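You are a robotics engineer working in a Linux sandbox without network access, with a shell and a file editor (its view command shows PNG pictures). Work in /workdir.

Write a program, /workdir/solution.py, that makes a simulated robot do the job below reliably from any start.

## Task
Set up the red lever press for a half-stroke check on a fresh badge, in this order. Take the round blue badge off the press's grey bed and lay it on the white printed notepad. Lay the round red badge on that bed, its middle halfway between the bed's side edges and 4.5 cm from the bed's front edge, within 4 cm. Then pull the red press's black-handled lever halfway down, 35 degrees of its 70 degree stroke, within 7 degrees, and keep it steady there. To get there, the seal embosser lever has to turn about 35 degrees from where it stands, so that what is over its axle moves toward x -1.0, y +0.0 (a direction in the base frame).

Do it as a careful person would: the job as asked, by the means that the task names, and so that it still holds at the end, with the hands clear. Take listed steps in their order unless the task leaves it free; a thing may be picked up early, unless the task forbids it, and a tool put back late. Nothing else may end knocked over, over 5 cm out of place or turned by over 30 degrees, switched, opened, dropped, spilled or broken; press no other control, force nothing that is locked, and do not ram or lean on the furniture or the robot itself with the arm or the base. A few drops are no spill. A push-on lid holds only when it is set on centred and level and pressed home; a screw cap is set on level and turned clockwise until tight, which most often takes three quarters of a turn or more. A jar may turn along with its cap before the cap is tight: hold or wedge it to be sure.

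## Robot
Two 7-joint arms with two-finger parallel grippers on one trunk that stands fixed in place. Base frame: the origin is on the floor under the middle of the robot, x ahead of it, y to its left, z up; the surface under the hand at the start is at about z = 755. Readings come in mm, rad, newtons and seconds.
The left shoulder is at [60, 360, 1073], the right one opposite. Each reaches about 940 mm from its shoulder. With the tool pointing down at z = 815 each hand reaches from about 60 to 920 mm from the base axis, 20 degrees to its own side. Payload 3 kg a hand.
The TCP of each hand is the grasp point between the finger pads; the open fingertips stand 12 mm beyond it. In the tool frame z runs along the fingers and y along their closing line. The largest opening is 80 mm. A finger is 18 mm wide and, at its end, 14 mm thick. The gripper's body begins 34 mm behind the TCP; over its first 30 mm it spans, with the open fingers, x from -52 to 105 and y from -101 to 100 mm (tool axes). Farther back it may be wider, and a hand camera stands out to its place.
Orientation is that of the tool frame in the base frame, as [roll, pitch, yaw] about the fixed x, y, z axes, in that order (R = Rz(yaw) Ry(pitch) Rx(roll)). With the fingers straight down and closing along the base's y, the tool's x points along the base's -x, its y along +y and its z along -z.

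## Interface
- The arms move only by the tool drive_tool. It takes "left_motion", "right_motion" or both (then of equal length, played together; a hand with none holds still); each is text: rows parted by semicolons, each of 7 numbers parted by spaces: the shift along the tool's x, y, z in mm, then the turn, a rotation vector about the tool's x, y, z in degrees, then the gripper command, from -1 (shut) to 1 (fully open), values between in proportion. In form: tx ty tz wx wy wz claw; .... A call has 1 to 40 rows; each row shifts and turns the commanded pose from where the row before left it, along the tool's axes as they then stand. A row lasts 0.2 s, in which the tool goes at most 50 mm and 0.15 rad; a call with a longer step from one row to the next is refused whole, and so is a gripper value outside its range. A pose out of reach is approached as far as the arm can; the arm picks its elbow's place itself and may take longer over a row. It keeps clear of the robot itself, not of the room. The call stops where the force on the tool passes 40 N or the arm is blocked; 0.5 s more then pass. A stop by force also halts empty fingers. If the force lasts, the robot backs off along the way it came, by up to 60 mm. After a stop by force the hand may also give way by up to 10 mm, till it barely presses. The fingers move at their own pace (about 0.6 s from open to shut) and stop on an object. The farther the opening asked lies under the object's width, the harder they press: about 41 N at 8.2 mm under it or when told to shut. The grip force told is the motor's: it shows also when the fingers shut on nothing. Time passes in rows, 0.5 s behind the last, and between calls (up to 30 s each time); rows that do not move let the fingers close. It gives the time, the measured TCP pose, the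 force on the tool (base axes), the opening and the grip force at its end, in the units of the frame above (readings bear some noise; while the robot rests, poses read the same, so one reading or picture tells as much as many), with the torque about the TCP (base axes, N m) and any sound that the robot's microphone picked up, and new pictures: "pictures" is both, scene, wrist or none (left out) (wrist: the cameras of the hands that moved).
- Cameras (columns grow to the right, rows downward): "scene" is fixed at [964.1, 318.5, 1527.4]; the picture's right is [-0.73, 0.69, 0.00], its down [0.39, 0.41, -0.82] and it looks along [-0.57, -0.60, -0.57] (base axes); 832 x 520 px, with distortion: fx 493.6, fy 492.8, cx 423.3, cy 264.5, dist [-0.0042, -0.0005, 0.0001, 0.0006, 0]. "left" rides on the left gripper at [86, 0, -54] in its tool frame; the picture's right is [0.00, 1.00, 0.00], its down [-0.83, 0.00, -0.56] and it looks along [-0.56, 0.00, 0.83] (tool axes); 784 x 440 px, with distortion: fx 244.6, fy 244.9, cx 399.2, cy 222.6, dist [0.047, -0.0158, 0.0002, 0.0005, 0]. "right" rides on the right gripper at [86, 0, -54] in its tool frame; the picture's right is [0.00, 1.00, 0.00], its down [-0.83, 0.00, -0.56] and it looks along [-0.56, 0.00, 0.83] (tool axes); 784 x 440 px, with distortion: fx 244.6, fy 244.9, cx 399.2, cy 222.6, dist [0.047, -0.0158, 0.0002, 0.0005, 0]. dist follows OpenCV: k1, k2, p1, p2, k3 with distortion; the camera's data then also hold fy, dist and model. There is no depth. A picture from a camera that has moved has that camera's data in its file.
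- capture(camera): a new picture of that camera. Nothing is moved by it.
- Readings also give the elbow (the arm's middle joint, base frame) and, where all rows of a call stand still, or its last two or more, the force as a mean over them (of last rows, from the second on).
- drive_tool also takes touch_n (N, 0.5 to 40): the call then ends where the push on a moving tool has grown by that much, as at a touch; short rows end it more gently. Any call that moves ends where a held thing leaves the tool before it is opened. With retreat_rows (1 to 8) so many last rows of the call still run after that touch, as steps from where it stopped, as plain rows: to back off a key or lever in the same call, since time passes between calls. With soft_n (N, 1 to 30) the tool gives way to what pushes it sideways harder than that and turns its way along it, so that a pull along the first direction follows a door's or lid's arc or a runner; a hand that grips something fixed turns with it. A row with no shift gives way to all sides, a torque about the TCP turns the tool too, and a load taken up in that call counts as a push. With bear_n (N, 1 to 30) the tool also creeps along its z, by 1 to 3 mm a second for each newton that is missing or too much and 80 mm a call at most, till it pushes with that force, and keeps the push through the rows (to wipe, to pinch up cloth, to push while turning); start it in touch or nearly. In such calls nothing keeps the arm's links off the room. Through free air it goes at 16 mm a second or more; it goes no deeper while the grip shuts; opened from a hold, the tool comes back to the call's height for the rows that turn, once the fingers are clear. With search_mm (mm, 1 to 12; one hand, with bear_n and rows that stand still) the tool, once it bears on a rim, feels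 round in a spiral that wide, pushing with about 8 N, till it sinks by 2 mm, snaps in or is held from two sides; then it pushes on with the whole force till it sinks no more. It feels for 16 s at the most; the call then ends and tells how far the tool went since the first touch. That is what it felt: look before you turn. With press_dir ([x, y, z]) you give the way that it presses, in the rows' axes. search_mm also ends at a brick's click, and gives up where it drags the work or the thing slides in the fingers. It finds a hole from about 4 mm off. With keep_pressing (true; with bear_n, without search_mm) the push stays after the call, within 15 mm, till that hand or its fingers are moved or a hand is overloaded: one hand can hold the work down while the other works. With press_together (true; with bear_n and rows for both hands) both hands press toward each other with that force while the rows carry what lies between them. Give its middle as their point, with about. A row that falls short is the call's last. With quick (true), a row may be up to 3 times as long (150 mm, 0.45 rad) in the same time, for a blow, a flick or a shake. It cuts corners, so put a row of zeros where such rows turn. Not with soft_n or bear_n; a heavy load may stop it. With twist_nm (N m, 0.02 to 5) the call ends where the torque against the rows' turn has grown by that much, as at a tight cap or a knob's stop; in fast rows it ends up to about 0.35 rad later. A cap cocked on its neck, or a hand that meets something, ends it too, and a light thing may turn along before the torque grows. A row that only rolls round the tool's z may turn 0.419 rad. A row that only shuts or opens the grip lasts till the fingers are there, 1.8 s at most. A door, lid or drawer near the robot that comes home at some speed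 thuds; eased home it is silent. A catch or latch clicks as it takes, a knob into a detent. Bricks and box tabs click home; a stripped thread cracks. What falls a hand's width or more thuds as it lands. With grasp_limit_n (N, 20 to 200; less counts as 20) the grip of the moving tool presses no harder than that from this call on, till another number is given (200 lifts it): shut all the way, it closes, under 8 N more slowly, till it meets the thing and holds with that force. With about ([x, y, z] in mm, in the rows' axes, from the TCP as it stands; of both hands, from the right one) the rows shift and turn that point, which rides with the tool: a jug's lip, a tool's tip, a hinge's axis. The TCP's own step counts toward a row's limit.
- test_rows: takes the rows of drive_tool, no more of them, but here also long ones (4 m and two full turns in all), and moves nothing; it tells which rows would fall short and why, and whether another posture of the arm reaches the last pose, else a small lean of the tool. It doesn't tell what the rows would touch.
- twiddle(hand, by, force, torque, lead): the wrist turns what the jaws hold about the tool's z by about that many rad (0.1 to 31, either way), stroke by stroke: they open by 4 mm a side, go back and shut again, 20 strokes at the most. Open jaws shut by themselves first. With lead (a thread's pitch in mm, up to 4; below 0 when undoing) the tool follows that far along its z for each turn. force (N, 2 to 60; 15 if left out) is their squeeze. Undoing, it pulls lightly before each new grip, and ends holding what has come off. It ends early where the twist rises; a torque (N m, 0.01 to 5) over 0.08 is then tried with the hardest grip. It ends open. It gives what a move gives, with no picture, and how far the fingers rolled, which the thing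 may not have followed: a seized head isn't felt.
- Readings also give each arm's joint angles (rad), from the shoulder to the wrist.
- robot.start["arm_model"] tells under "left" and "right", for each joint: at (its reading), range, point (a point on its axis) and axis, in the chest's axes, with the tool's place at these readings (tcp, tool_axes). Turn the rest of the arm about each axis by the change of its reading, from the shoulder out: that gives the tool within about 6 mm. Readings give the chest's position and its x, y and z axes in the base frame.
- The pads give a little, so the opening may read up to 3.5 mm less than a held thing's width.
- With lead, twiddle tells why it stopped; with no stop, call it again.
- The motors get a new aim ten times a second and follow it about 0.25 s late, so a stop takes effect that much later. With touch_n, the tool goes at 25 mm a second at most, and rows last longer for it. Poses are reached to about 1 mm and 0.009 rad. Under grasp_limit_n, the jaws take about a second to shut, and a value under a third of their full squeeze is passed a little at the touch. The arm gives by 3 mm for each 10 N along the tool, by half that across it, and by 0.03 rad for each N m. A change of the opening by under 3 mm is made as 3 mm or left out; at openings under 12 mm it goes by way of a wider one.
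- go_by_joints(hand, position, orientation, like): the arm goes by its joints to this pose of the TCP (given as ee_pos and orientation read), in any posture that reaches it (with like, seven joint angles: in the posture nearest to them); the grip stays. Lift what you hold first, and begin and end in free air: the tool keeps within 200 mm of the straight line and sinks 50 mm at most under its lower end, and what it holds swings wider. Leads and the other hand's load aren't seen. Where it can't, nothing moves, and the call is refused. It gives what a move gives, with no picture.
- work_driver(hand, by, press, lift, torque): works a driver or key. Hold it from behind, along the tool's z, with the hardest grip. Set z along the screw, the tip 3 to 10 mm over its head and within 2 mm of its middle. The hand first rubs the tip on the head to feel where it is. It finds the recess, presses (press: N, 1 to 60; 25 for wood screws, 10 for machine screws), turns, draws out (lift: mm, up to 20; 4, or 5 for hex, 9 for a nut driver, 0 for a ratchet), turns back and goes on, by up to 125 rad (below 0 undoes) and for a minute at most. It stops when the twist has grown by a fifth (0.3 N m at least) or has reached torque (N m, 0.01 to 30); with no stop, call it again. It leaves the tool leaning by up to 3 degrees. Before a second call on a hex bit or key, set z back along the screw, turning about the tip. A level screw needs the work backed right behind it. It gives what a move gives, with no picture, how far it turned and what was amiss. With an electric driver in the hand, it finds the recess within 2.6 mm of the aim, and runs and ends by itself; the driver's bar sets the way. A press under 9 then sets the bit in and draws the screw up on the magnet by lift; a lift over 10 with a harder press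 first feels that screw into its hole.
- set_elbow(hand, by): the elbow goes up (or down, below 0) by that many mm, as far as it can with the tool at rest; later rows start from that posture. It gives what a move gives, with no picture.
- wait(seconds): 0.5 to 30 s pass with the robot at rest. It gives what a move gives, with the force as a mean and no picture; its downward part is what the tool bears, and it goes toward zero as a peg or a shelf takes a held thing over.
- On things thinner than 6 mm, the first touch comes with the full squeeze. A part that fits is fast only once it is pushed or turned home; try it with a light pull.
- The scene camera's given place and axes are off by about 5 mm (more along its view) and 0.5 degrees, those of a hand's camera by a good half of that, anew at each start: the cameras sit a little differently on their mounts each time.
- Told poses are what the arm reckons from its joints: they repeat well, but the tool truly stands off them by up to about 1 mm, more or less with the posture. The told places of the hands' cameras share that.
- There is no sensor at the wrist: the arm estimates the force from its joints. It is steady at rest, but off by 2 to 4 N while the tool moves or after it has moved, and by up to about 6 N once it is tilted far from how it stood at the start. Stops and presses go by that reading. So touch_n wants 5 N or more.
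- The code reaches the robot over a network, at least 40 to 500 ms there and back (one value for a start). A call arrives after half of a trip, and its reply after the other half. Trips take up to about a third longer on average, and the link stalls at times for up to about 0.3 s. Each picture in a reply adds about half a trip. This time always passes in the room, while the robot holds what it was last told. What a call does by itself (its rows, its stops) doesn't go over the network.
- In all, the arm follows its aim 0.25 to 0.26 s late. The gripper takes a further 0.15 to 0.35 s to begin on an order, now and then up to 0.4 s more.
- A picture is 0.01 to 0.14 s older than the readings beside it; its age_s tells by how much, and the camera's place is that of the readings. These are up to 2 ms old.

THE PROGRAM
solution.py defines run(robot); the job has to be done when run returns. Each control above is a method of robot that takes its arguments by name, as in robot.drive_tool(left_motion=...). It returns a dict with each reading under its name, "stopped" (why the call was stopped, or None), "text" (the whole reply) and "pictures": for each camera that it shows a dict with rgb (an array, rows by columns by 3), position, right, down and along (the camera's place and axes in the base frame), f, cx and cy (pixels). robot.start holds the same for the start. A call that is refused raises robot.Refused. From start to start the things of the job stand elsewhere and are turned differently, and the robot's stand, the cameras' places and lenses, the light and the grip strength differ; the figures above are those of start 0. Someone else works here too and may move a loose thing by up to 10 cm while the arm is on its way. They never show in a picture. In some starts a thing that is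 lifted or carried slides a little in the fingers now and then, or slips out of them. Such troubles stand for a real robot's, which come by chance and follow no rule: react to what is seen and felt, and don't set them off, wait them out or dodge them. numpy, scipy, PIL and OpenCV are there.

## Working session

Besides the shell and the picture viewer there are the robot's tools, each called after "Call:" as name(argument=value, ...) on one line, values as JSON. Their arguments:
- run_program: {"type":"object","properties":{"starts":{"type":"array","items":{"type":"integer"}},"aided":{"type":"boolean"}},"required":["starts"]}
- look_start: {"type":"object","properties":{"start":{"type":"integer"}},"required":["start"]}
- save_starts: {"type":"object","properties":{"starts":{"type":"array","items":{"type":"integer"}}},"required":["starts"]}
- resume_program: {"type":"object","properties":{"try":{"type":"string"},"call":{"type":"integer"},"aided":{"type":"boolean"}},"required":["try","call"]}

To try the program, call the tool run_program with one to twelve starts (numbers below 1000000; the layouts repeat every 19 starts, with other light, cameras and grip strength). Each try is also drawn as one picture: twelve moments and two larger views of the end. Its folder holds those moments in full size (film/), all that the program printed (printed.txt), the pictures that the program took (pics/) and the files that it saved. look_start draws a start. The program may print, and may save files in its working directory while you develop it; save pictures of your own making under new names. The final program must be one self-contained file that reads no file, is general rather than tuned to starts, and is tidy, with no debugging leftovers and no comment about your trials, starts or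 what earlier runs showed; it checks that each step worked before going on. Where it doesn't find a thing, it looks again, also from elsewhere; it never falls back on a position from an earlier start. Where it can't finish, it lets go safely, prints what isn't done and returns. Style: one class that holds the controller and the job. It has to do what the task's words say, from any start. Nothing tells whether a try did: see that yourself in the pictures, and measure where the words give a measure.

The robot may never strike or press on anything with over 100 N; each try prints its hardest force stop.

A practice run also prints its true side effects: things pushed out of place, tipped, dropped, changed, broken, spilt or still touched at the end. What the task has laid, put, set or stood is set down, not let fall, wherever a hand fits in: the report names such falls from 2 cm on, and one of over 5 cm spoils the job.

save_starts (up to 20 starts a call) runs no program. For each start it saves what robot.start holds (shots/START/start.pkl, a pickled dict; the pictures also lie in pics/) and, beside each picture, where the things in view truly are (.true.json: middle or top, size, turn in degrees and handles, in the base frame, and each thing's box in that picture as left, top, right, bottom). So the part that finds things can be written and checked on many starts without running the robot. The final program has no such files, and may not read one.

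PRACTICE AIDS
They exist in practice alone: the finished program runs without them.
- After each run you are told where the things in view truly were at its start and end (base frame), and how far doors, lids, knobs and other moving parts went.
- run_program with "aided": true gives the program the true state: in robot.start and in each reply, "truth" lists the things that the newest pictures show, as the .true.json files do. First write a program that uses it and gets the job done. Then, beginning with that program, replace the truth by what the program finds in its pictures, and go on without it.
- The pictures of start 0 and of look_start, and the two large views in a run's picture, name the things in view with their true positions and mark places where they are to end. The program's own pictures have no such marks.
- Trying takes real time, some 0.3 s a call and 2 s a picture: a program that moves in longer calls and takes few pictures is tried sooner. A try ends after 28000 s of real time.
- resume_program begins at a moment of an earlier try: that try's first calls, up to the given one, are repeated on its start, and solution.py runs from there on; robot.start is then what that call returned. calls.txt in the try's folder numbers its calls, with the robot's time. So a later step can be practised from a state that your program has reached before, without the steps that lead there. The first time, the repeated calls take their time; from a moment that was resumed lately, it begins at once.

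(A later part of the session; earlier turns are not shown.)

```bash
cd /workdir && sed -n 1,520p core.py
```

```text
"""Swap the badge on the red lever press and set its lever to half stroke.

Lengths are in mm and angles in degrees. A hand pose is (x, y, z, yaw, lean): the TCP in the base
frame, the turn about the vertical, and how far the fingers point forward from straight down.
The press's frame stands on the table under the middle of the bed's front edge, x toward the column.
"""
import contextlib
import itertools

import cv2
import numpy as np
from scipy import optimize
from scipy.spatial.transform import Rotation

TABLE = 755.0
FREE_Z, TRAVEL_Z, TRAVEL_REACH = TABLE + 420.0, TABLE + 450.0, 630.0
WORK_CENTRE, WORK_REACH = np.array([520.0, -120.0, TABLE]), 480.0

BADGE_RADIUS, BADGE_THICK = 29.0, 8.0
BADGE_FACE, BADGE_FACE_CLOSE = 27.0, 27.6   # the radius of its coloured face, as it shows from afar and from close by
SPOKES = np.array([(np.cos(angle), np.sin(angle), 0.0) for angle in np.arange(48) * np.pi / 24])
PAD_SIZE, PAD_THICK = (140.0, 100.0), 6.0
PAD = ((-70, 70), (-50, 50), (0, PAD_THICK))

BED_HEIGHT = 40.0
BED = ((0, 154), (-60, 60), (BED_HEIGHT, BED_HEIGHT))
PRESS_BASE = ((-2, 232), (-61, 61), (3, 39))
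PRESS_COLUMN = ((156, 218), (-34.5, 34.5), (39, 130))
PRESS_HEAD = ((90, 206), (-34.5, 34.5), (97, 166))
PRESS_LABEL = ((90, 90), (-28, 28), (125, 146))
PRESS_WALLS = (((-4, 0, 0), 0.0), ((60, 63, 0), -90.0), ((60, -63, 0), 90.0))   # a point at the foot, the yaw that faces it
UPRIGHT_LEVER = ((130, 160), (-70, -35), (114, 380))
BADGE_SEAT = np.array([44.0, 0.0, BED_HEIGHT])
PIVOT = np.array([145.0, -54.0, 129.0])
HANDLE_SPAN, HANDLE_GRIP, HANDLE_WIDTH = (150.0, 250.0), 230.0, 25.0
HALF_STROKE = 35.0

# Boxes in the tool frame: open fingers, body, front block, camera, wrist.
HAND = np.array([((-9, 9), (40, 55), (-8, 12)), ((-9, 9), (-55, -40), (-8, 12)),
                 ((-10, 10), (40, 66), (-36, -8)), ((-10, 10), (-66, -40), (-36, -8)),
                 ((-23, 23), (-104, 104), (-150, -36)), ((-52, -20), (-18, 18), (-80, -34)),
                 ((20, 111), (-14, 14), (-110, -47)), ((-52, 52), (-52, 52), (-270, -100))], float)
FINGER_TIP, FINGER_HALF_WIDTH = 12.0, 9.0
FINGER_PLAY = 5.0   # so far off a badge's middle the open fingers still pass it safely
TIGHT = 12.0        # with less room than this around it, the hand goes by feel
FINGERS_DOWN = np.diag([-1.0, 1.0, -1.0])
OPEN, SHUT = 1.0, -1.0
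OTHER = {"left": "right", "right": "left"}
ELBOW_OUT = [-1.5, 0.95, 1.85, 2.0, -0.85, 1.7, 0.6]   # joint angles that keep the wrist well bent low over the table

GRASP_LEAN = 15.0    # keeps the hand's front block off the press's head
GRASP_DEPTH = 50.0   # deepest place on the bed where the hand still fits over a badge
DRAG_LEAN, DRAG_DEPTH = 40.5, 104.0   # the lean at which a fingertip gets farthest under the head, and how far at most
DRAG_STROKE = 45.0
WALL_LEAN = 30.0     # the most that keeps the camera off the table at a badge that stands on edge
LOOKOUT = 130.0      # from this far above a spot the hand's camera shows all around it
CARRY_Z = TABLE + BED_HEIGHT + 12.0
LANE, GATE = -45.0, 125.0   # this far before the bed, or beside its middle, the hand may begin to turn
WRIST, WRIST_ROOM = 207.0, 335.0   # the wrist lies so far behind the TCP, and needs such room from the shoulder
YAWS = np.arange(-135.0, 136.0, 15.0)
TOUCH_N = 6.0


# ---------------------------------------------------------------- geometry

def turned(axis, degrees):
    return Rotation.from_euler(axis, degrees, degrees=True).as_matrix()


def tool_axes(pose):
    return turned("z", pose[3]) @ turned("y", -pose[4]) @ FINGERS_DOWN


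def backed_off(pose, distance):
    """The pose drawn back along the fingers."""
    return pose - np.r_[tool_axes(pose)[:, 2] * distance, 0.0, 0.0]


def at_height(pose, z):
    return np.r_[pose[:2], z, pose[3:]]


def grasp_pose(spot, yaw):
    """The pose whose fingertips stand either side of a spot and just touch the surface there."""
    axes = tool_axes([0, 0, 0, yaw, GRASP_LEAN])
    lowest = axes @ [FINGER_HALF_WIDTH, 0.0, FINGER_TIP]
    return np.r_[spot[:2] - axes[:2, 2] * FINGER_TIP, spot[2] - lowest[2], yaw, GRASP_LEAN]


def between(poses, step, turn_step, ease=False):
    """Poses along straight legs through the given ones, the first left out."""
    path = []
    for start, end in zip(poses, poses[1:]):
        span = max(np.linalg.norm((end - start)[:3]) / step, np.linalg.norm((end - start)[3:]) / turn_step)
        shares = np.linspace(0, 1, max(1, int(np.ceil(span * (1.5 if ease else 1.0)))) + 1)[1:]
        path += [start + (end - start) * (s * s * (3 - 2 * s) if ease else s) for s in shares]
    return path


def corners(box):
    return np.array([(x, y, z) for x in box[0] for y in box[1] for z in box[2]], float)


def box_surface(box, step=8.0):
    ticks = [np.linspace(low, high, int((high - low) / step) + 2) for low, high in box]
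    points = np.stack(np.meshgrid(*ticks), -1).reshape(-1, 3)
    return np.unique(points[(points[:, :, None] == np.array(box)).any((1, 2))], axis=0)


PRESS_POINTS = np.vstack([box_surface(box) for box in (PRESS_BASE, PRESS_COLUMN, PRESS_HEAD, UPRIGHT_LEVER)])


def from_frame(frame, points):
    """Base-frame places of points given in a frame (x, y, turn) that stands on the table."""
    return np.asarray(points, float) @ turned("z", frame[2]).T + [frame[0], frame[1], TABLE]


def to_frame(frame, points):
    return (np.asarray(points, float) - [frame[0], frame[1], TABLE]) @ turned("z", frame[2])


def front_views(press):
    """Poses whose camera looks at a press from the front, and under its head."""
    return [np.r_[from_frame(press, place), press[2], 5.0] for place in ((-40, 0, 260), (-60, -40, 330), (-80, 30, 290))]


def over(box, points, margin=0.0):
    """Whether points lie within a box's footprint, grown by a margin."""
    limits = np.array(box[:2], float)
    return ((points[..., :2] > limits[:, 0] - margin) & (points[..., :2] < limits[:, 1] + margin)).all(-1)


def clearance(poses, points):
    """Least distance between the hand at any of the poses and the points; below 0 where they meet."""
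    middles, halves, least = HAND.mean(2), np.ptp(HAND, axis=2) / 2, np.inf
    for pose in poses:
        local = (points - pose[:3]) @ tool_axes(pose)
        local = local[(np.abs(local[:, :2]) < 150).all(1)]
        if len(local):
            gaps = np.abs(local[:, None] - middles) - halves
            least = min(least, (np.linalg.norm(gaps.clip(0), axis=-1) + gaps.max(-1).clip(None, 0)).min())
    return least


# ---------------------------------------------------------------- vision

def prepare(pic, on_hand):
    """A picture with its colour cast taken out and the hand's own fingers masked."""
    rgb = np.asarray(pic["rgb"], np.float32)[..., :3]
    greys = rgb[::4, ::4].reshape(-1, 3)
    greys = greys[(greys.min(1) > 35) & (greys.max(1) < 245) & (greys.min(1) > 0.6 * greys.max(1))]
    cast = np.median(greys / greys.mean(1, keepdims=True), 0) if len(greys) > 200 else np.ones(3)
    clear = np.ones(rgb.shape[:2], np.uint8)
    if on_hand:
        rows, cols = np.indices(clear.shape)
        side, low = np.abs(cols - pic["cx"]) / pic["f"], (rows - pic["cy"]) / pic["f"]
        clear[(low > 0.22) & (side > 0.34) & (side < 0.65 + 1.3 * (low - 0.22))] = 0
        clear[low > 0.68] = 0
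    return dict(pic, position=np.asarray(pic["position"], float), colour=(rgb / cast).astype(np.float32), clear=clear)


def project(pic, points):
    """Pixels of base-frame points; NaN for points outside the lens's field."""
    rel = np.asarray(points, float) - pic["position"]
    depth = rel @ np.asarray(pic["along"], float)
    depth = np.where(depth > 5.0, depth, np.nan)
    x = rel @ np.asarray(pic["right"], float) / depth
    y = rel @ np.asarray(pic["down"], float) / depth
    k1, k2, p1, p2, k3 = pic.get("dist", np.zeros(5))
    r2 = x * x + y * y
    gain = np.where(r2 < 3.6, 1 + r2 * (k1 + r2 * (k2 + r2 * k3)), np.nan)
    u = x * gain + 2 * p1 * x * y + p2 * (r2 + 2 * x * x)
    v = y * gain + p1 * (r2 + 2 * y * y) + 2 * p2 * x * y
    return np.stack([pic["f"] * u + pic["cx"], pic.get("fy", pic["f"]) * v + pic["cy"]], -1)


def in_frame(pic, origin, axes):
    """The picture with its camera's place and axes given in another frame."""
    view = dict(pic, **{key: pic[key] @ axes for key in ("right", "down", "along")})
    return dict(view, position=(pic["position"] - origin) @ axes)


def sample(pic, points):
    """Colours at a 2-D array of points, and which of them the picture shows."""
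    uv = np.nan_to_num(project(pic, points), nan=-9.0).astype(np.float32)
    colours = cv2.remap(pic["colour"], uv, None, cv2.INTER_LINEAR, borderMode=cv2.BORDER_REPLICATE)
    return colours, cv2.remap(pic["clear"], uv, None, cv2.INTER_NEAREST) > 0


def level_grid(centre, z, half, step):
    """Points of a level square; rows run along x and columns along y."""
    ticks = np.arange(-round(half / step), round(half / step) + 1) * step
    x, y = np.meshgrid(centre[0] + ticks, centre[1] + ticks, indexing="ij")
    return np.stack([x, y, np.full_like(x, z)], -1)


def tint(colours, name):
    """How red or blue colours are: about 0 for grey, up to 1 for the pure colour."""
    red, green, blue = colours[..., 0], colours[..., 1], colours[..., 2]
    if name == "blue":
        return np.clip((blue - (red + green) / 2) / (blue + 12.0), 0.0, 1.0)
    not_yellow = np.clip(2.0 - 5.0 * (green - blue) / (red - blue + 8.0).clip(8.0), 0.0, 1.0)
    return np.clip((red - np.maximum(green, blue)) / (red + 12.0), 0.0, 1.0) * not_yellow


def camera_shift(views):
    """How far a hand's camera sits off its told place (tool axes), from the seams between the open
    white fingers and their dark pads. Each view is (picture, TCP, tool axes)."""
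    seam = np.vstack([np.linspace((9, 49.2, 10), (9, 48.7, -4.4), 8), np.linspace((7, 48.7, -5.4), (-7, 48.7, -5.4), 8)])
    seam = np.vstack([seam, seam * [1, -1, 1]])
    outward = np.sign(seam * [0, 1, 0])
    shift = np.zeros(3)
    for step, count in ((1.5, 9), (0.3, 6)):
        ticks = np.arange(-count, count + 1) * step
        shifts = shift + np.stack(np.meshgrid(ticks, ticks, ticks), -1).reshape(-1, 3)
        contrasts = []
        for pic, place, axes in views:
            shell, pad = (sample(pic, place + (seam + side * outward - shifts[:, None]) @ axes.T)[0].mean(-1)
                          for side in (0.5 + 0.6 * step, -0.5 - 0.6 * step))
            contrasts.append(np.tanh((shell - pad) / 120.0))
        edges = np.min(contrasts, 0).reshape(len(shifts), 2, 2, -1).mean(-1)
        score = edges.mean((1, 2)) + edges[:, :, 0].min(1) - (shifts ** 2).sum(1) / 1500.0
        shift = shifts[score.argmax()]
    return shift if score.max() > 0.5 else np.zeros(3)


def badge_edge(pic, name, centre, least_tint=0.0):
    """Points, level with the centre, at which a badge's face gives way to its white rim."""
    radii = np.arange(12.0, 42.0, 0.5)
    colours, seen = sample(pic, centre + SPOKES[:, None] * radii[:, None])
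    strength = tint(colours, name)
    face = np.percentile(strength[:, radii < 22], 75)
    inside = np.minimum(face, np.roll(strength, 10, 1))   # glare can pale a part of the face
    faded = strength <= 0.62 * inside
    falls = faded & ~np.roll(faded, 1, 1) & (inside > max(0.2 * face, least_tint)) & seen & (radii > 18)
    found = falls.any(1) & (face >= 0.15)
    return centre + SPOKES[found] * (radii[falls.argmax(1)][found, None] - 0.25)


def roundness(pic, centre, misses):
    """The share of a badge's edge that lies on a fitted circle."""
    slack = 0.9 + np.linalg.norm(centre - pic["position"]) / pic["f"] / 3
    return np.sum(np.abs(misses) < slack) / len(SPOKES)


def fit_badge(pic, name, centre):
    """Fit a level circle to a badge's face: (centre, quality)."""
    centre = np.array(centre, float)
    for _ in range(3):
        edge = badge_edge(pic, name, centre)[:, :2]
        if len(edge) < 20:
            return centre, 0.0
        fit = optimize.least_squares(lambda c: np.linalg.norm(edge - c[:2], axis=1) - c[2],
                                     [*centre[:2], BADGE_FACE], loss="cauchy", f_scale=0.8)
        centre[:2] = fit.x[:2]
    return centre, roundness(pic, centre, fit.fun) * np.exp(-((fit.x[2] - BADGE_FACE) / 5.0) ** 2)


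def badge_fits(pic, name, near, z, reach, most=8):
    """Circle fits to the badge-sized patches of that colour at height z."""
    step = 2.0
    grid = level_grid(near, z, reach + 40, step)
    colours, seen = sample(pic, grid)
    distance = np.linalg.norm(level_grid((0, 0), 0, 36, step), axis=-1)
    face, rim = (distance > 10) & (distance < 23), (distance > 27) & (distance < 34)
    match = cv2.filter2D(tint(colours, name) * seen, -1, (face / face.sum() - rim / rim.sum()).astype(np.float32))
    within = np.linalg.norm(grid[..., :2] - np.asarray(near)[:2], axis=-1) < reach + 20
    peaks = np.argwhere(within & (match > 0.08) & (match == cv2.dilate(match, np.ones((15, 15)))))
    return [fit_badge(pic, name, grid[row, col]) for row, col in sorted(peaks, key=lambda p: -match[tuple(p)])[:most]]


def fit_raised_badge(pic, name, near):
    """From close by, fit a badge that lies on something thin or slopes off it: (centre, fall per mm in x and y, quality)."""
    eye, guess, limits = pic["position"], np.r_[near, 0.0, 0.0], np.array([25.0, 25.0, 18.0, 0.22, 0.22])
    rays = badge_edge(pic, name, near, least_tint=0.25) - eye   # in glare the face seems wider, and so higher
    if len(rays) < 30 or np.linalg.norm(near - eye) > 300.0:
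        return near, np.zeros(2), 0.0

    def misses(circle):
        normal = np.r_[circle[3:], 1.0]
        hits = eye + rays * ((circle[:3] - eye) @ normal / (rays @ normal))[:, None]
        return np.linalg.norm(hits - circle[:3], axis=1) - BADGE_FACE_CLOSE

    fit = optimize.least_squares(misses, guess, bounds=(guess - limits, guess + limits), x_scale=limits,
                                 loss="cauchy", f_scale=0.8)
    return fit.x[:3], fit.x[3:], roundness(pic, fit.x[:3], fit.fun)


def fit_leaning_badge(pic, name, press):
    """The best fit of a badge that leans against the press's base or stands on edge beside it:
    (the pose that grips it across its middle, quality)."""
    rests = [(tilt, np.cos(np.radians(tilt)) * min(2 * BADGE_RADIUS, BED_HEIGHT / np.sin(np.radians(tilt))))
             for tilt in range(25, 90, 5)] + [(90, gap) for gap in range(0, 50, 6)]
    best = None, 0.0
    for (foot, facing), (tilt, gap) in itertools.product(PRESS_WALLS, rests):
        yaw, foot = press[2] + facing, from_frame(press, foot)
        inward, axes = turned("z", yaw)[:, 0], turned("z", yaw) @ turned("y", -tilt)
        face = foot - inward * gap + axes @ [BADGE_RADIUS, 0.0, BADGE_THICK]
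        view = in_frame(pic, face, axes)
        if view["position"][2] < 0.4 * np.linalg.norm(view["position"]):
            continue
        for centre, quality in badge_fits(view, name, (0.0, 0.0), 0.0, 70.0, most=3):
            quality *= np.exp(-(centre[0] / 12.0) ** 2)
            if quality > best[1]:
                middle = face + axes @ (centre - [0.0, 0.0, BADGE_THICK / 2]) + [0.0, 0.0, 3.0]
                middle -= inward * max(0.0, 16.0 + (middle - foot) @ inward)
                best = np.r_[middle, yaw, min(tilt / 2, WALL_LEAN)], quality
    return best


def fit_pad(pic, near, reach):
    """The best pale rectangle of the notepad's size on the table: ((x, y, turn), quality)."""
    step = 2.0
    grid = level_grid(near, TABLE + PAD_THICK, reach + 100, step)
    colours, seen = sample(pic, grid)
    seen &= cv2.dilate(np.uint8(tint(colours, "blue") > 0.3), np.ones((7, 7))) == 0   # the badge may hide part of an edge
    light = cv2.GaussianBlur(np.log(colours.mean(-1) + 10.0), (0, 0), 0.7)
    grey = (colours.min(-1) + 5.0) / (colours.max(-1) + 5.0) > 0.68
    layers = np.dstack([light, seen, grey]).astype(np.float32)
    size, (long, short) = len(grid), (round(side / 2 / step) for side in PAD_SIZE)
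    best = None, -np.inf
    for turn in np.arange(0.0, 180.0, 3.0):
        warp = cv2.getRotationMatrix2D(((size - 1) / 2,) * 2, -turn, 1.0)
        light, seen, grey = cv2.split(cv2.warpAffine(layers, warp, (size, size)))
        sides, shown = [], []
        for axis, offset, window in ((0, long, (2 * short - 5, 1)), (1, short, (1, 2 * long - 5))):
            valid = ((np.roll(seen, 2, axis) > 0.99) & (np.roll(seen, -2, axis) > 0.99)).astype(np.float32)
            wide, narrow = (np.roll(light, -gap, axis) - np.roll(light, gap, axis) for gap in (2, 1))
            share = cv2.blur(valid, window)
            for sign in (1, -1):
                edge = 0.75 * np.clip(sign * wide / 0.15, -0.5, 1.0) + 0.25 * np.tanh(sign * narrow / 0.25)
                sides.append(np.roll((cv2.blur(edge * valid, window) + 0.04) / (share + 0.1), sign * offset, axis))
                shown.append(np.roll(share, sign * offset, axis))
        inside = (2 * short - 6, 2 * long - 6)
        pale = np.minimum(1.0, 1.3 * cv2.blur(grey * seen, inside) / (cv2.blur(seen, inside) + 1e-3))
        score = (np.mean(sides, 0) + np.min(sides, 0)) / 2 * (np.mean(shown, 0) > 0.5) * pale
        row, col = np.unravel_index(score.argmax(), score.shape)
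        if score[row, col] > best[1]:
            x, y = grid[0, 0, :2] + step * (cv2.invertAffineTransform(warp) @ [col, row, 1.0])[::-1]
            best = np.array([x, y, turn]), float(score[row, col])
    return best


def fit_press(pic, guess):
    """Match the outline of the press's red body to a picture: ((x, y, turn), quality)."""
    parts = [(corners(box), red) for box, red in
             ((PRESS_BASE, 1), (BED, 0), (PRESS_COLUMN, 1), (PRESS_HEAD, 1), (PRESS_LABEL, 0))]
    zoom = 2
    redness = cv2.resize(tint(pic["colour"], "red") * pic["clear"], None, fx=zoom, fy=zoom)
    evidence = np.clip((redness - 0.28) / 0.12, -1, 1).astype(np.float32)

    def agreement(press):
        mask = np.zeros(evidence.shape, np.uint8)
        for points, red in parts:
            uv = (project(pic, from_frame(press, points)) + 0.5) * zoom - 0.5
            uv = uv[np.isfinite(uv).all(1)]
            if len(uv) > 2:
                cv2.fillConvexPoly(mask, cv2.convexHull(np.round(uv * 16).astype(np.int32)), red, shift=4)
        mean = cv2.mean(evidence, mask)[0]
        return mean * cv2.countNonZero(mask), mean

    seeds = [np.add(guess, (dx, dy, turn))
             for dx in range(-80, 21, 20) for dy in (-30, 0, 30) for turn in range(-30, 31, 15)]
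    press = max(seeds, key=lambda seed: agreement(seed)[0])
    for size in (8.0, 3.0):
        simplex = press + np.vstack([np.zeros(3), np.diag([size, size, size / 2])])
        press = optimize.minimize(lambda p: -agreement(p)[0], press, method="Nelder-Mead",
                                  options=dict(initial_simplex=simplex, xatol=0.1, fatol=5.0)).x
    return press, agreement(press)[1]


def fit_lever(pic, press):
    """The lever's angle, from where a side view shows its dark handle: (angle, quality)."""
    angles = np.arange(-8.0, 76.0, 0.5)
    reach = np.linspace(HANDLE_SPAN[0] + 8, HANDLE_SPAN[1] - 8, 15)
    offsets = np.array([-19.0, -7.0, 0.0, 7.0, 19.0])
    scores = []
    for angle in angles:
        line = from_frame(press, PIVOT + reach[:, None] * turned("y", -angle)[:, 2])
        across = np.cross(line - pic["position"], line[-1] - line[0])
        across /= np.linalg.norm(across, axis=1, keepdims=True)
        colours, seen = sample(pic, line[:, None] + across[:, None] * offsets[:, None])
        light = np.log(colours.max(-1) + 10.0)
        contrast = light[:, [0, -1]] - light[:, 1:-1].max(1, keepdims=True)
        scores.append(np.mean(np.tanh(contrast / 0.5) * seen[:, [0, -1]], 0).min())
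    scores = np.array(scores)
    peak = (scores >= min(0.8 * scores.max(), scores.max())) & (np.abs(angles - angles[scores.argmax()]) < 4)
    return angles[peak].mean(), scores.max()


def raised_points(pics, centre, half):
    """Points on things that stand up from the table, by a plane sweep through the first picture."""
    eye = pics[0]["position"]
    ground = level_grid(centre, TABLE, half, 2.0)
    shares = np.arange(0.0, 200.0, 6.0) / (eye[2] - TABLE)

    def detail(pic, points):
        colours, seen = sample(pic, points)
        light = cv2.GaussianBlur(np.log(colours + 25.0), (0, 0), 0.8)
        return light - cv2.GaussianBlur(light, (0, 0), 3.0), cv2.erode(seen.astype(np.uint8), np.ones((9, 9))) > 0

    reference, usable = detail(pics[0], ground)
    costs = []
    for share in shares:
        others = [detail(pic, ground + (eye - ground) * share) for pic in pics[1:]]
        mismatch = np.mean([np.abs(texture - reference).mean(-1) for texture, _ in others], 0)
        costs.append(np.where(np.all([seen for _, seen in others], 0), cv2.blur(mismatch, (7, 7)), np.inf))
    costs = np.array(costs)
    flat, best, energy = costs[:3].min(0), costs.min(0), cv2.blur(np.abs(reference).mean(-1), (7, 7))
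    raised = usable & np.isfinite(flat) & (best < 0.6 * flat) & (best < 0.55 * energy) & (energy > 0.025)
    raised = cv2.morphologyEx(raised.astype(np.uint8), cv2.MORPH_OPEN, np.ones((3, 3))) > 0
    points = (ground + (eye - ground) * shares[costs.argmin(0)][..., None])[raised]
    return np.unique(np.round(points / 6.0), axis=0) * 6.0


# ---------------------------------------------------------------- the job

class Unfinished(Exception):
    """A step could not be done."""


class PressJob:
    def __init__(self, robot):
        self.robot = robot
        self.readings = dict(robot.start)
        self.claw = {"left": OPEN, "right": OPEN}
        self.shift = {"left": np.zeros(3), "right": np.zeros(3)}
        self.press = None
        self.pad = None
        self.badge = {"blue": None, "red": None}
        self.retrying = False
        self.leaning = None
        self.slopes = []
        self.clutter = np.zeros((0, 3))
        self.failed_grasps = []
        self.todo = ["lay the blue badge on the notepad", "lay the red badge on the bed", "set the lever to half stroke"]

    # ------------------------------------------------------------ controller

    def frame(self, hand):
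        """The measured TCP and tool axes."""
        return (np.array(self.readings[f"{hand}_ee_pos"], float),
                Rotation.from_euler("xyz", self.readings[f"{hand}_orientation"]).as_matrix())

    def pose(self, hand):
        place, axes = self.frame(hand)
        upright = axes @ FINGERS_DOWN
        return np.r_[place, np.degrees([np.arctan2(-upright[0, 1], upright[1, 1]), np.arcsin(upright[2, 0])])]

    def rows(self, hand, path):
        """The motion argument that leads the hand from where it is through the poses."""
        (place, axes), rows = self.frame(hand), []
        for pose in path:
            turn = Rotation.from_matrix(axes.T @ tool_axes(pose)).as_rotvec(degrees=True)
            rows.append(" ".join(f"{value:.3f}" for value in (*(pose[:3] - place) @ axes, *turn, self.claw[hand])))
            place, axes = pose[:3], tool_axes(pose)
        return {f"{hand}_motion": "; ".join(rows)}

    def follow(self, hand, path, **options):
        """Drive through the poses, one a row. False where the robot stopped on the way or fell short."""
        for first in range(0, len(path), 40):
            reply = self.robot.drive_tool(**self.rows(hand, path[first:first + 40]), **options)
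            self.readings.update(reply)
            if reply["stopped"]:
                return False
        return np.abs(self.pose(hand) - path[-1]).max() < 12.0

    def move(self, hand, *poses, step=45.0):
        return self.follow(hand, between([self.pose(hand), *poses], step, 7.5, ease=True))

    def feel(self, hand, pose, step=0.6):
        """Creep toward a pose. True where the hand touched something on the way."""
        return not self.follow(hand, between([self.pose(hand), pose], step, 2.0), touch_n=TOUCH_N)

    def grip(self, hand, claw):
        self.claw[hand] = claw
        self.readings.update(self.robot.drive_tool(**{f"{hand}_motion": f"0 0 0 0 0 0 {claw}"}))

    def holds(self, hand, width):
        return self.claw[hand] == SHUT and -7.0 < self.readings[f"{hand}_gripper_width"] - width < 3.0

    def wait(self, seconds):
        self.readings.update(self.robot.wait(seconds=seconds))

    def in_reach(self, hand, poses):
        path = between([self.pose(hand), *poses], 400.0, 45.0)
        try:
            return "every row is in reach" in self.robot.test_rows(**self.rows(hand, path))["text"]
        except self.robot.Refused:
            return False

    def shoulder(self, hand):
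        return np.add(self.readings["chest position"], self.robot.start["arm_model"][hand]["point"][0])

    def wrist_room(self, hand, pose):
        """Distance from the shoulder to the wrist at a pose."""
        return np.linalg.norm(backed_off(pose, WRIST)[:3] - self.shoulder(hand))

    def above(self, hand, pose, distance=LOOKOUT):
        """The pose drawn back along the fingers; where that cramps the arm, raised and set upright instead."""
        if self.at_press(pose) or self.wrist_room(hand, backed_off(pose, LOOKOUT)) > WRIST_ROOM + 20:
            return backed_off(pose, distance)
        return np.r_[pose[:2], pose[2] + distance, pose[3], pose[4] * max(0.0, 1.0 - distance / LOOKOUT)]

    def unfold(self, hand):
        """Give a cramped arm room: lead the hand away from the shoulder and lessen its lean, if the way is free."""
        pose = self.pose(hand)
        outward = pose[:2] - self.shoulder(hand)[:2]
        roomy = pose + np.r_[outward * 45.0 / np.linalg.norm(outward), 5.0, 0.0, 0.0]
        way = [roomy, np.r_[roomy[:4], min(roomy[4], GRASP_LEAN)]]
        if clearance(between([pose, *way], 15.0, 10.0), self.press_points()) > 5.0:
            self.move(hand, *way, step=20.0)

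    def rise(self, hand):
        """Leave the work and go up above everything on the table. False where the arm did not get there."""
        for _ in range(2):
            pose = self.pose(hand)
            if pose[2] < FREE_Z:
                away = self.above(hand, pose, np.clip(TABLE + 170 - pose[2], 0.0, LOOKOUT))
                self.move(hand, away, np.r_[away[:2], TRAVEL_Z, away[3], min(away[4], GRASP_LEAN)])
```

```bash
cd /workdir && sed -n 520,990p core.py
```

```text
                self.move(hand, away, np.r_[away[:2], TRAVEL_Z, away[3], min(away[4], GRASP_LEAN)])
            if self.pose(hand)[2] >= FREE_Z:
                return True
            if self.wrist_room(hand, self.pose(hand)) < WRIST_ROOM:
                self.unfold(hand)
        return False

    def travel(self, hand, pose):
        """Go to a pose by way of the free air above the table."""
        for _ in range(2):
            if self.rise(hand) and self.move(hand, at_height(pose, max(pose[2], TRAVEL_Z)), pose):
                return
            if self.rise(hand) or self.pose(hand)[2] > TABLE + 160:
                self.swing_elbow_out(hand)
        raise Unfinished(f"the {hand} arm was stopped on its way")

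    def park(self, hand):
        self.travel(hand, np.array([380.0, 340.0 if hand == "left" else -580.0, TRAVEL_Z + 40, 0.0, 0.0]))

    def swing_elbow_out(self, hand):
        """In free air, change the arm's posture to one that is not cramped lower down."""
        x, y, z = self.readings[f"{hand}_ee_pos"]
        with contextlib.suppress(self.robot.Refused):
            self.readings.update(self.robot.go_by_joints(hand=hand, position=[x, y, max(z, TRAVEL_Z)],
                                                         orientation=self.readings[f"{hand}_orientation"], like=ELBOW_OUT))

    # ------------------------------------------------------------ looking

    def look(self, camera):
        """A new picture; a hand's camera is put at its true place, and a held badge is masked."""
        pic = prepare(self.robot.capture(camera=camera)["pictures"][camera], camera != "scene")
        if camera != "scene":
            place, axes = self.frame(camera)
            pic["position"] = pic["position"] + axes @ self.shift[camera]
            if self.claw[camera] == SHUT:
                held = project(pic, place + corners(((-32, 32), (-36, 36), (-4, 22))) @ axes.T)
                cv2.fillConvexPoly(pic["clear"], cv2.convexHull(held.astype(np.int32)), 0)
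        return pic

    def calibrate(self, hand):
        """Park a hand and find its camera's true place from two pictures of its own fingers."""
        views = [(prepare(self.robot.start["pictures"][hand], True), *self.frame(hand))]
        self.park(hand)
        self.shift[hand] = camera_shift(views + [(self.look(hand), *self.frame(hand))])

    def overhead(self, hand, spot):
        """A pose high up, within the arm's reach, whose camera looks down on a spot."""
        shoulder = self.shoulder(hand)[:2]
        offset = np.array([max(spot[0] - 15.0, 300.0), spot[1]]) - shoulder
        return np.r_[shoulder + offset * min(1.0, TRAVEL_REACH / np.linalg.norm(offset)), TRAVEL_Z, 0.0, -12.0]

    def support(self, spot):
        """Height of the surface under a spot."""
        return TABLE + (BED_HEIGHT if self.at_press(spot) else PAD_THICK * self.on_pad(spot))

    def at_press(self, spot):
        return self.press is not None and bool(over(PRESS_BASE, to_frame(self.press, spot[:3])))

    def on_pad(self, spot, margin=0.0):
        return self.pad is not None and bool(over(PAD, to_frame(self.pad, spot), margin))

    def downhill(self, spot):
        """The yaw in which a badge at a spot was last seen to slope down; None where none was."""
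        return next((yaw for place, yaw in self.slopes[::-1] if np.linalg.norm(place[:2] - spot[:2]) < 12.0), None)

    def resting_places(self, pic, name, near, reach):
        """The ways in which a badge may rest where a picture shows its colour: (spot, fall per mm, quality)."""
        thickness = np.array([0.0, 0.0, BADGE_THICK])
        for level in (TABLE + BED_HEIGHT,) if self.press is None else (TABLE, TABLE + BED_HEIGHT):
            for centre, _ in badge_fits(pic, name, near, level + BADGE_THICK, reach):
                rest = level if self.press is None else self.support(centre)
                if abs(rest - level) < BED_HEIGHT / 2:
                    centre, quality = fit_badge(pic, name, np.r_[centre[:2], rest] + thickness)
                    yield centre - thickness, np.zeros(2), quality
                    if level == TABLE:
                        centre, fall, quality = fit_raised_badge(pic, name, centre)
                        yield centre - thickness, fall, quality - 0.06

    def spot_badge(self, pic, name, near, reach):
        """Note the spot on which a picture shows the badge to rest, and how it lies there. False if it isn't shown."""
        spot, fall, quality = max(self.resting_places(pic, name, near, reach), key=lambda place: place[2],
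                                  default=(None, None, 0.0))
        leaning, fit = fit_leaning_badge(pic, name, self.press) if self.retrying and quality < 0.9 else (None, 0.0)
        if max(quality, fit) <= 0.5:
            return False
        if fit > quality:
            self.badge[name], self.leaning = np.r_[leaning[:2], TABLE], leaning
        else:
            self.badge[name], self.leaning = spot, None
            if np.linalg.norm(fall) > 0.06:
                self.slopes.append((spot, np.degrees(np.arctan2(fall[1], fall[0]))))
        return True

    def spot_pad(self, pic, near, reach, least=0.75):
        pad, quality = fit_pad(pic, near, reach)
        if quality > least:
            self.pad = pad
        return quality > least

    def search(self, hand, what, spot, confirm, likely=()):
        """Look for a thing with every camera and from place after place, the likely lookouts first.

        spot(picture, near, reach) notes the thing if the picture shows it; confirm() then makes sure of it.
        """
        lanes = (0.0, 250.0, -200.0) if hand == "left" else (-400.0, -150.0, -600.0)
        for lookout in [None, *likely, *(self.overhead(hand, (x, y)) for x in (430.0, 620.0) for y in lanes)]:
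            if lookout is not None:
                self.travel(hand, lookout)
            cameras = [hand] if lookout is not None else [hand, OTHER[hand], "scene"]
            if any(spot(self.look(camera), WORK_CENTRE, WORK_REACH) for camera in cameras) and confirm():
                return
        raise Unfinished(f"the {what} was not found")

    def find_badge(self, hand, name):
        """Find a badge and bring the hand over it. One that the press hides from there is checked on the way down."""
        def confirm():
            spot = self.badge[name]
            hidden = self.leaning is not None or self.at_press(spot)
            self.travel(hand, self.overhead(hand, spot))
            return hidden or self.spot_badge(self.look(hand), name, spot, 120.0)

        self.search(hand, f"{name} badge", lambda pic, near, reach: self.spot_badge(pic, name, near, reach), confirm,
                    front_views(self.press)[:1] if self.retrying else ())

    def find_pad(self, hand):
        """Find the notepad and bring the hand over it."""
        def confirm():
            self.travel(hand, self.overhead(hand, self.pad))
            return self.spot_pad(self.look(hand), self.pad, 120.0)

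        self.search(hand, "notepad", self.spot_pad, confirm)

    def find_press(self):
        """Find the press by the blue badge on its bed, and measure it from the front."""
        self.find_badge("right", "blue")
        guess = np.r_[self.badge["blue"][:2] - BADGE_SEAT[:2], 0.0]
        for lookout in front_views(guess):
            self.travel("right", lookout)
            press, quality = fit_press(self.look("right"), guess)
            if quality > 0.25:
                self.press = press
                return
        raise Unfinished("the red press was not found")

    def map_clutter(self, hand):
        """From an overhead pose, add what stands on the table below to the things to keep clear of."""
        start, pics = self.pose(hand), [self.look(hand)]
        inward = np.sign((360.0 if hand == "left" else -360.0) - start[1]) or 1.0
        for offset in ((0.0, 80.0 * inward), (-70.0, 0.0)):
            self.move(hand, start + np.r_[offset, 0.0, 0.0, 0.0])
            pics.append(self.look(hand))
        points = raised_points(pics, start, 280.0)
        points = points[~over(PRESS_BASE, to_frame(self.press, points), 15.0) & (points[:, 2] > TABLE + 25)]
        self.clutter = np.vstack([self.clutter, points])

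    # ------------------------------------------------------------ planning

    def seat(self):
        return from_frame(self.press, BADGE_SEAT)

    def press_points(self):
        return np.zeros((0, 3)) if self.press is None else from_frame(self.press, PRESS_POINTS)

    def grasp_poses(self, spot):
        """The poses in which the hand can hold a badge that rests at a spot."""
        return [grasp_pose(spot, yaw) for yaw in ([self.press[2]] if self.at_press(spot) else YAWS)]

    def exits(self, pose, toward):
        """Ways at carrying height from a grasp pose out to where the hand may turn toward another pose."""
        (x, y, _), aim = to_frame(self.press, pose[:3]), to_frame(self.press, toward[:3])
        if self.at_press(pose) and self.at_press(toward):
            options = [[]]
        elif self.at_press(pose):
            options = [[(LANE, y)]] + [[(x, np.sign(aim[1]) * GATE)]] * int(abs(aim[1]) > GATE)
        else:
            aside = y + np.sign(y) * 80.0
            options = [[]] + [[(LANE, y)], [(x, aside), (LANE, aside)], [(x, aside), (0.0, aside)]] * int(x > 0.0)
        z = CARRY_Z + grasp_pose(np.zeros(3), 0.0)[2]
        return [[pose] + [np.r_[from_frame(self.press, (*stop, 0.0))[:2], z, pose[3:]] for stop in [(x, y), *stops]]
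                for stops in options]

    def hazard(self, hand, poses):
        """How near a way through the poses comes to the press, to other things and to the arm's own shoulder."""
        swept = between(poses, 25.0, 15.0)
        unproven = [pose for pose in swept if abs(pose[3] - self.press[2]) > 2.0 or pose[2] < TABLE + BED_HEIGHT
                    or to_frame(self.press, pose[:3])[0] > GRASP_DEPTH]
        return (2 * max(0.0, 18.0 - clearance(unproven, self.press_points()))
                + 2 * max(0.0, 18.0 - clearance(swept, self.clutter))
                + max(0.0, WRIST_ROOM - min(self.wrist_room(hand, pose) for pose in swept)) / 2)

    def room(self, poses):
        """The least distance to the press and to other things on a way through the poses, up to TIGHT."""
        return min(TIGHT, clearance(between(poses, 10.0, 10.0), np.vstack([self.press_points(), self.clutter])))

    def sidestep(self, hand, pose):
        """A grasp pose, shifted within the open fingers' play where that gives the hand more room on the table."""
        shifts = (0.0,) if self.at_press(pose) else (0.0, -FINGER_PLAY, FINGER_PLAY)
        options = [pose + np.r_[tool_axes(pose)[:, 1] * shift, 0.0, 0.0] for shift in shifts]
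        return max(options, key=lambda option: round(self.room([self.above(hand, option), option])))

    def awkwardness(self, pose):
        """What speaks against a grasp: it has failed before, or its fingers would close along the badge's slope."""
        failures = sum(np.linalg.norm((pose - old)[:3]) < 20 and abs((pose - old)[3]) < 25 for old in self.failed_grasps)
        downhill = self.downhill(pose[:3])
        return 6 * failures + (0.0 if downhill is None else 20 * abs(np.sin(np.radians(pose[3] - downhill))))

    def plan(self, hand, starts, ends):
        """The best way for a held badge from one of the starts to one of the ends: a list of poses, both included."""
        empty, options = self.claw[hand] == OPEN, []
        for start, end in itertools.product(starts, ends):
            for way_out, way_in in itertools.product(self.exits(start, end), self.exits(end, start)):
                way = way_out + way_in[::-1]
                route = [self.above(hand, start), *way] if empty else [*way, self.above(hand, end)]
                legs = np.diff(way, axis=0)
                effort = np.linalg.norm(legs[:, :3], axis=1).sum() / 60 + np.abs(legs[:, 3]).sum() / 20
                options.append((self.hazard(hand, route) + effort + self.awkwardness(start), way, route))
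        options.sort(key=lambda option: option[0])
        for _, way, route in options[:20]:
            if self.in_reach(hand, route + [at_height(route[-1], TRAVEL_Z)] * (not empty)):
                return way
        return options[0][1]

    # ------------------------------------------------------------ badges

    def approach(self, hand, pose, step=45.0):
        """Move toward a badge, by feel where the way is tight. False where the hand met something or fell short."""
        if self.at_press(pose) or self.room([self.pose(hand), pose]) >= TIGHT:
            return self.move(hand, pose, step=step)
        return not self.feel(hand, pose, step=5.0)

    def draw_out(self, hand, spot):
        """Slide a badge forward from under the press's head with one fingertip; the hand passes beside the head."""
        x, y, _ = to_frame(self.press, spot)
        side = 1.0 if y >= 0 else -1.0
        forward = np.r_[turned("z", self.press[2])[:, 0], 0.0, 0.0]

        def finger_at(depth, lift):
            attitude = np.r_[self.press[2], np.interp(depth, (55.0, 88.0), (GRASP_LEAN, DRAG_LEAN))]
            tip = tool_axes(np.r_[0, 0, 0, attitude]) @ [FINGER_HALF_WIDTH, -45.0 * side, FINGER_TIP]
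            point = (depth, side * max(abs(y), 12.0), BED_HEIGHT + BADGE_THICK + lift)
            return np.r_[from_frame(self.press, point) - tip, attitude]

        aim = min(x - 15.0, DRAG_DEPTH)
        if self.move(hand, finger_at(aim - 50.0, 15.0), finger_at(aim - 15.0, 5.0), step=15.0):
            touched = self.feel(hand, finger_at(aim, 4.0))
            over_badge = self.pose(hand) - forward * 1.2 * touched
            if self.move(hand, over_badge) and self.feel(hand, at_height(over_badge, over_badge[2] - 9.0)):
                start, stroke = self.pose(hand), min(DRAG_STROKE, x - BADGE_SEAT[0] + 4.0)
                self.follow(hand, between([start, start - forward * stroke], 3.0, 2.0), bear_n=8.0,
                            press_dir=(-self.frame(hand)[1][2]).tolist())
        here = self.pose(hand)
        self.move(hand, at_height(here, here[2] + 8.0) - forward * 3.0, finger_at(45.0, 20.0), step=10.0)

    def lay_flat(self, hand, pose):
        """Take a badge from where it leans against the press, and put it down flat a little way off."""
        if self.move(hand, backed_off(pose, 25.0), step=15.0):
            self.feel(hand, pose)
            self.grip(hand, SHUT)
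            self.carry(hand, np.r_[pose[:3] + turned("z", pose[3]) @ [-60.0, 0.0, 5.0], pose[3], 0.0])
            self.let_go(hand)

    def pick(self, hand, name):
        """Close in on a badge, looking again on the way, and grip it. False where that failed."""
        for _ in range(8):
            spot, level = self.badge[name], self.downhill(self.badge[name]) is None
            buried = self.at_press(spot) and to_frame(self.press, spot)[0] > GRASP_DEPTH
            poses = self.grasp_poses(self.seat() if buried else spot) if self.leaning is None else [self.leaning]
            pose = poses[0]
            if len(poses) > 1:
                pose = self.sidestep(hand, self.plan(hand, poses, self.grasp_poses(self.seat()))[0])
            lookout = self.above(hand, pose)
            if self.hazard(hand, [self.pose(hand), lookout]) > 3.0:
                self.travel(hand, lookout)
            for stop in (lookout, self.above(hand, pose, 45.0)):
                if not (self.approach(hand, stop) and self.spot_badge(self.look(hand), name, spot, 130.0)):
                    self.failed_grasps.append(pose)
                    return False
                if np.linalg.norm((self.badge[name] - spot)[:2]) > 8.0 or (level and self.downhill(spot) is not None):
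                    break
            else:
                if self.leaning is not None:
                    self.lay_flat(hand, self.leaning)
                elif buried:
                    self.draw_out(hand, self.badge[name])
                else:
                    return self.close_on(hand, self.sidestep(hand, grasp_pose(self.badge[name], pose[3])))
            if not (self.move(hand, lookout) and self.spot_badge(self.look(hand), name, spot, 130.0)):
                return False
        return False

    def close_on(self, hand, pose):
        """Feel for the surface with the open fingers and shut them on the badge just above it."""
        if (self.approach(hand, at_height(pose, pose[2] + 16.0), step=15.0)
                and not self.feel(hand, at_height(pose, pose[2] + 4.0), step=1.5)):
            self.feel(hand, at_height(pose, pose[2] - 8.0))
        if abs(self.pose(hand)[2] - pose[2]) < PAD_THICK + 1.5:
            self.move(hand, at_height(pose, self.pose(hand)[2] + 0.8))
            self.grip(hand, SHUT)
        if not self.holds(hand, 2 * BADGE_RADIUS):
            self.failed_grasps.append(pose)
        return self.holds(hand, 2 * BADGE_RADIUS)

    def carry(self, hand, *poses):
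        return self.move(hand, *poses, step=25.0) and self.holds(hand, 2 * BADGE_RADIUS)

    def set_down(self, hand, pose):
        """Lower the held badge till it rests, and let go. False where it was lost before that."""
        if not self.carry(hand, at_height(pose, pose[2] + 12.0)):
            return False
        if not self.feel(hand, at_height(pose, pose[2] + 5.0), step=1.5):
            self.feel(hand, at_height(pose, pose[2] - 8.0))
        rested = self.holds(hand, 2 * BADGE_RADIUS)
        self.grip(hand, OPEN)
        self.move(hand, self.above(hand, self.pose(hand)), step=30.0)
        return rested

    def bring_to_pad(self, hand):
        """Carry the held badge over the notepad, following it if it was moved, and set it down."""
        for _ in range(4):
            aim = self.pad
            *way, pose = self.plan(hand, [self.pose(hand)], self.grasp_poses(np.r_[aim[:2], TABLE + PAD_THICK]))
            if not self.carry(hand, *way[1:]):
                return False
            if not any(self.spot_pad(self.look(camera), aim, 130.0, least=0.55) for camera in (hand, OTHER[hand], "scene")):
                if not self.carry(hand, self.above(hand, pose)):
                    return False
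                self.spot_pad(self.look(hand), aim, 130.0, least=0.55)
            if np.linalg.norm(self.pad[:2] - aim[:2]) < 10.0:
                return self.set_down(hand, pose)
        return False

    def bring_to_bed(self, hand):
        *way, pose = self.plan(hand, [self.pose(hand)], self.grasp_poses(self.seat()))
        return self.carry(hand, *way[1:]) and self.set_down(hand, pose)

    def lies_right(self, pic, name):
        """Whether a picture shows the badge at the place that the job asks for."""
        if name == "blue":
            return (self.spot_pad(pic, self.pad, 120.0) and self.spot_badge(pic, name, self.pad, 130.0)
                    and self.on_pad(self.badge[name], 3.0 - BADGE_RADIUS))
        return self.spot_badge(pic, name, self.seat(), 130.0) and np.linalg.norm(self.badge[name] - self.seat()) < 15.0

    def transfer(self, hand, name, bring):
        """Pick a badge up and bring it to its place, as often as it takes till it is seen to lie there."""
        for attempt in range(12):
            self.retrying = attempt > 0
            self.find_badge(hand, name)
            if self.wrist_room(hand, self.pose(hand)) < 2 * WRIST_ROOM and self.rise(hand):
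                self.swing_elbow_out(hand)
            if self.pick(hand, name) and bring(hand):
                if self.lies_right(self.look(hand), name):
                    break
                self.travel(hand, self.overhead(hand, self.pose(hand)))
                if self.lies_right(self.look(hand), name):
                    break
            self.let_go(hand)
            self.rise(hand)
            if name == "blue":
                self.find_pad(hand)
        else:
            raise Unfinished(f"the {name} badge could not be laid in its place")
        self.retrying = False

    def let_go(self, hand):
        """Open the hand, after lowering a held badge onto whatever is below it."""
        if self.holds(hand, 2 * BADGE_RADIUS):
            self.feel(hand, at_height(self.pose(hand), TABLE), step=1.0)
        if self.claw[hand] != OPEN:
            self.grip(hand, OPEN)

    # ------------------------------------------------------------ lever

    def handle_pose(self, angle):
        """The pose that holds the end of the handle, in line with the lever."""
        return np.r_[from_frame(self.press, PIVOT + HANDLE_GRIP * turned("y", -angle)[:, 2]), self.press[2], angle]

    def lever_angle(self, hand):
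        """Measure the lever from high at its side, where the pale table lies behind the handle."""
        for lookout in ((110.0, -125.0, 535.0), (40.0, -150.0, 500.0), (150.0, -90.0, 500.0)):
            self.travel(hand, np.r_[from_frame(self.press, lookout), self.press[2] + 90.0, -10.0])
            angle, quality = fit_lever(self.look(hand), self.press)
            if quality > 0.4:
                return angle
        raise Unfinished("the lever's handle was not found")

    def pull(self, hand, angle):
        """Grip the handle where it stands and lead it along its arc to half stroke."""
        pose = self.handle_pose(angle)
        self.travel(hand, backed_off(pose, 70.0))
        if self.feel(hand, pose, step=5.0):
            return False
        self.grip(hand, SHUT)
        if not self.holds(hand, HANDLE_WIDTH):
            return False
        arc = np.linspace(angle, HALF_STROKE, int(abs(HALF_STROKE - angle)) + 2)[1:]
        return self.follow(hand, [self.handle_pose(a) for a in arc]) and self.holds(hand, HANDLE_WIDTH)

    def set_lever(self, hand):
        """Pull the lever halfway. If it stays there by itself the hand leaves it; if not, the hand holds it."""
        angle, sprang_back = self.lever_angle(hand), 0
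        for _ in range(5):
            pulled = self.pull(hand, angle)
            if pulled:
                self.wait(4.0)
                if sprang_back >= 2:
                    return
            self.grip(hand, OPEN)
            self.move(hand, backed_off(self.pose(hand), 70.0), step=20.0)
            angle = self.lever_angle(hand)
            if abs(angle - HALF_STROKE) < 3.5:
                self.wait(3.0)
                later, quality = fit_lever(self.look(hand), self.press)
                if quality > 0.3 and abs(later - angle) < 1.5:
                    return
                angle = self.lever_angle(hand)
            sprang_back += pulled
        raise Unfinished("the lever did not stay at half stroke")

    # ------------------------------------------------------------ the whole

    def hand_for(self, spot):
        """The hand on the same side of the press as a spot."""
        return "left" if spot[1] > self.press[1] else "right"

    def work(self):
        for hand in ("left", "right"):
            self.calibrate(hand)
        self.find_press()

        self.find_pad("right")
        hand = self.hand_for(self.pad)
        if hand != "right":
            self.park("right")
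            self.find_pad(hand)
        self.map_clutter(hand)
        self.transfer(hand, "blue", self.bring_to_pad)
        self.park(hand)
        self.todo.pop(0)

        self.find_badge("left", "red")
        hand = self.hand_for(self.badge["red"])
        if hand != "left":
            self.park("left")
            self.find_badge(hand, "red")
        self.map_clutter(hand)
        self.transfer(hand, "red", self.bring_to_bed)
        self.park(hand)
        self.todo.pop(0)

        self.set_lever("right")
        self.todo.pop(0)

    def run(self):
        try:
            self.work()
        except (Unfinished, self.robot.Refused) as trouble:
            print(f"Stopped: {trouble}. Not done: {'; '.join(self.todo)}.")
            for hand in ("left", "right"):
                try:
                    self.let_go(hand)
                    self.rise(hand)
                except self.robot.Refused as refusal:
                    print(f"The {hand} hand could not be drawn back: {refusal}")
        else:
            print("Done: blue badge on the notepad, red badge on the bed, lever at half stroke.")


def run(robot):
    PressJob(robot).run()
```

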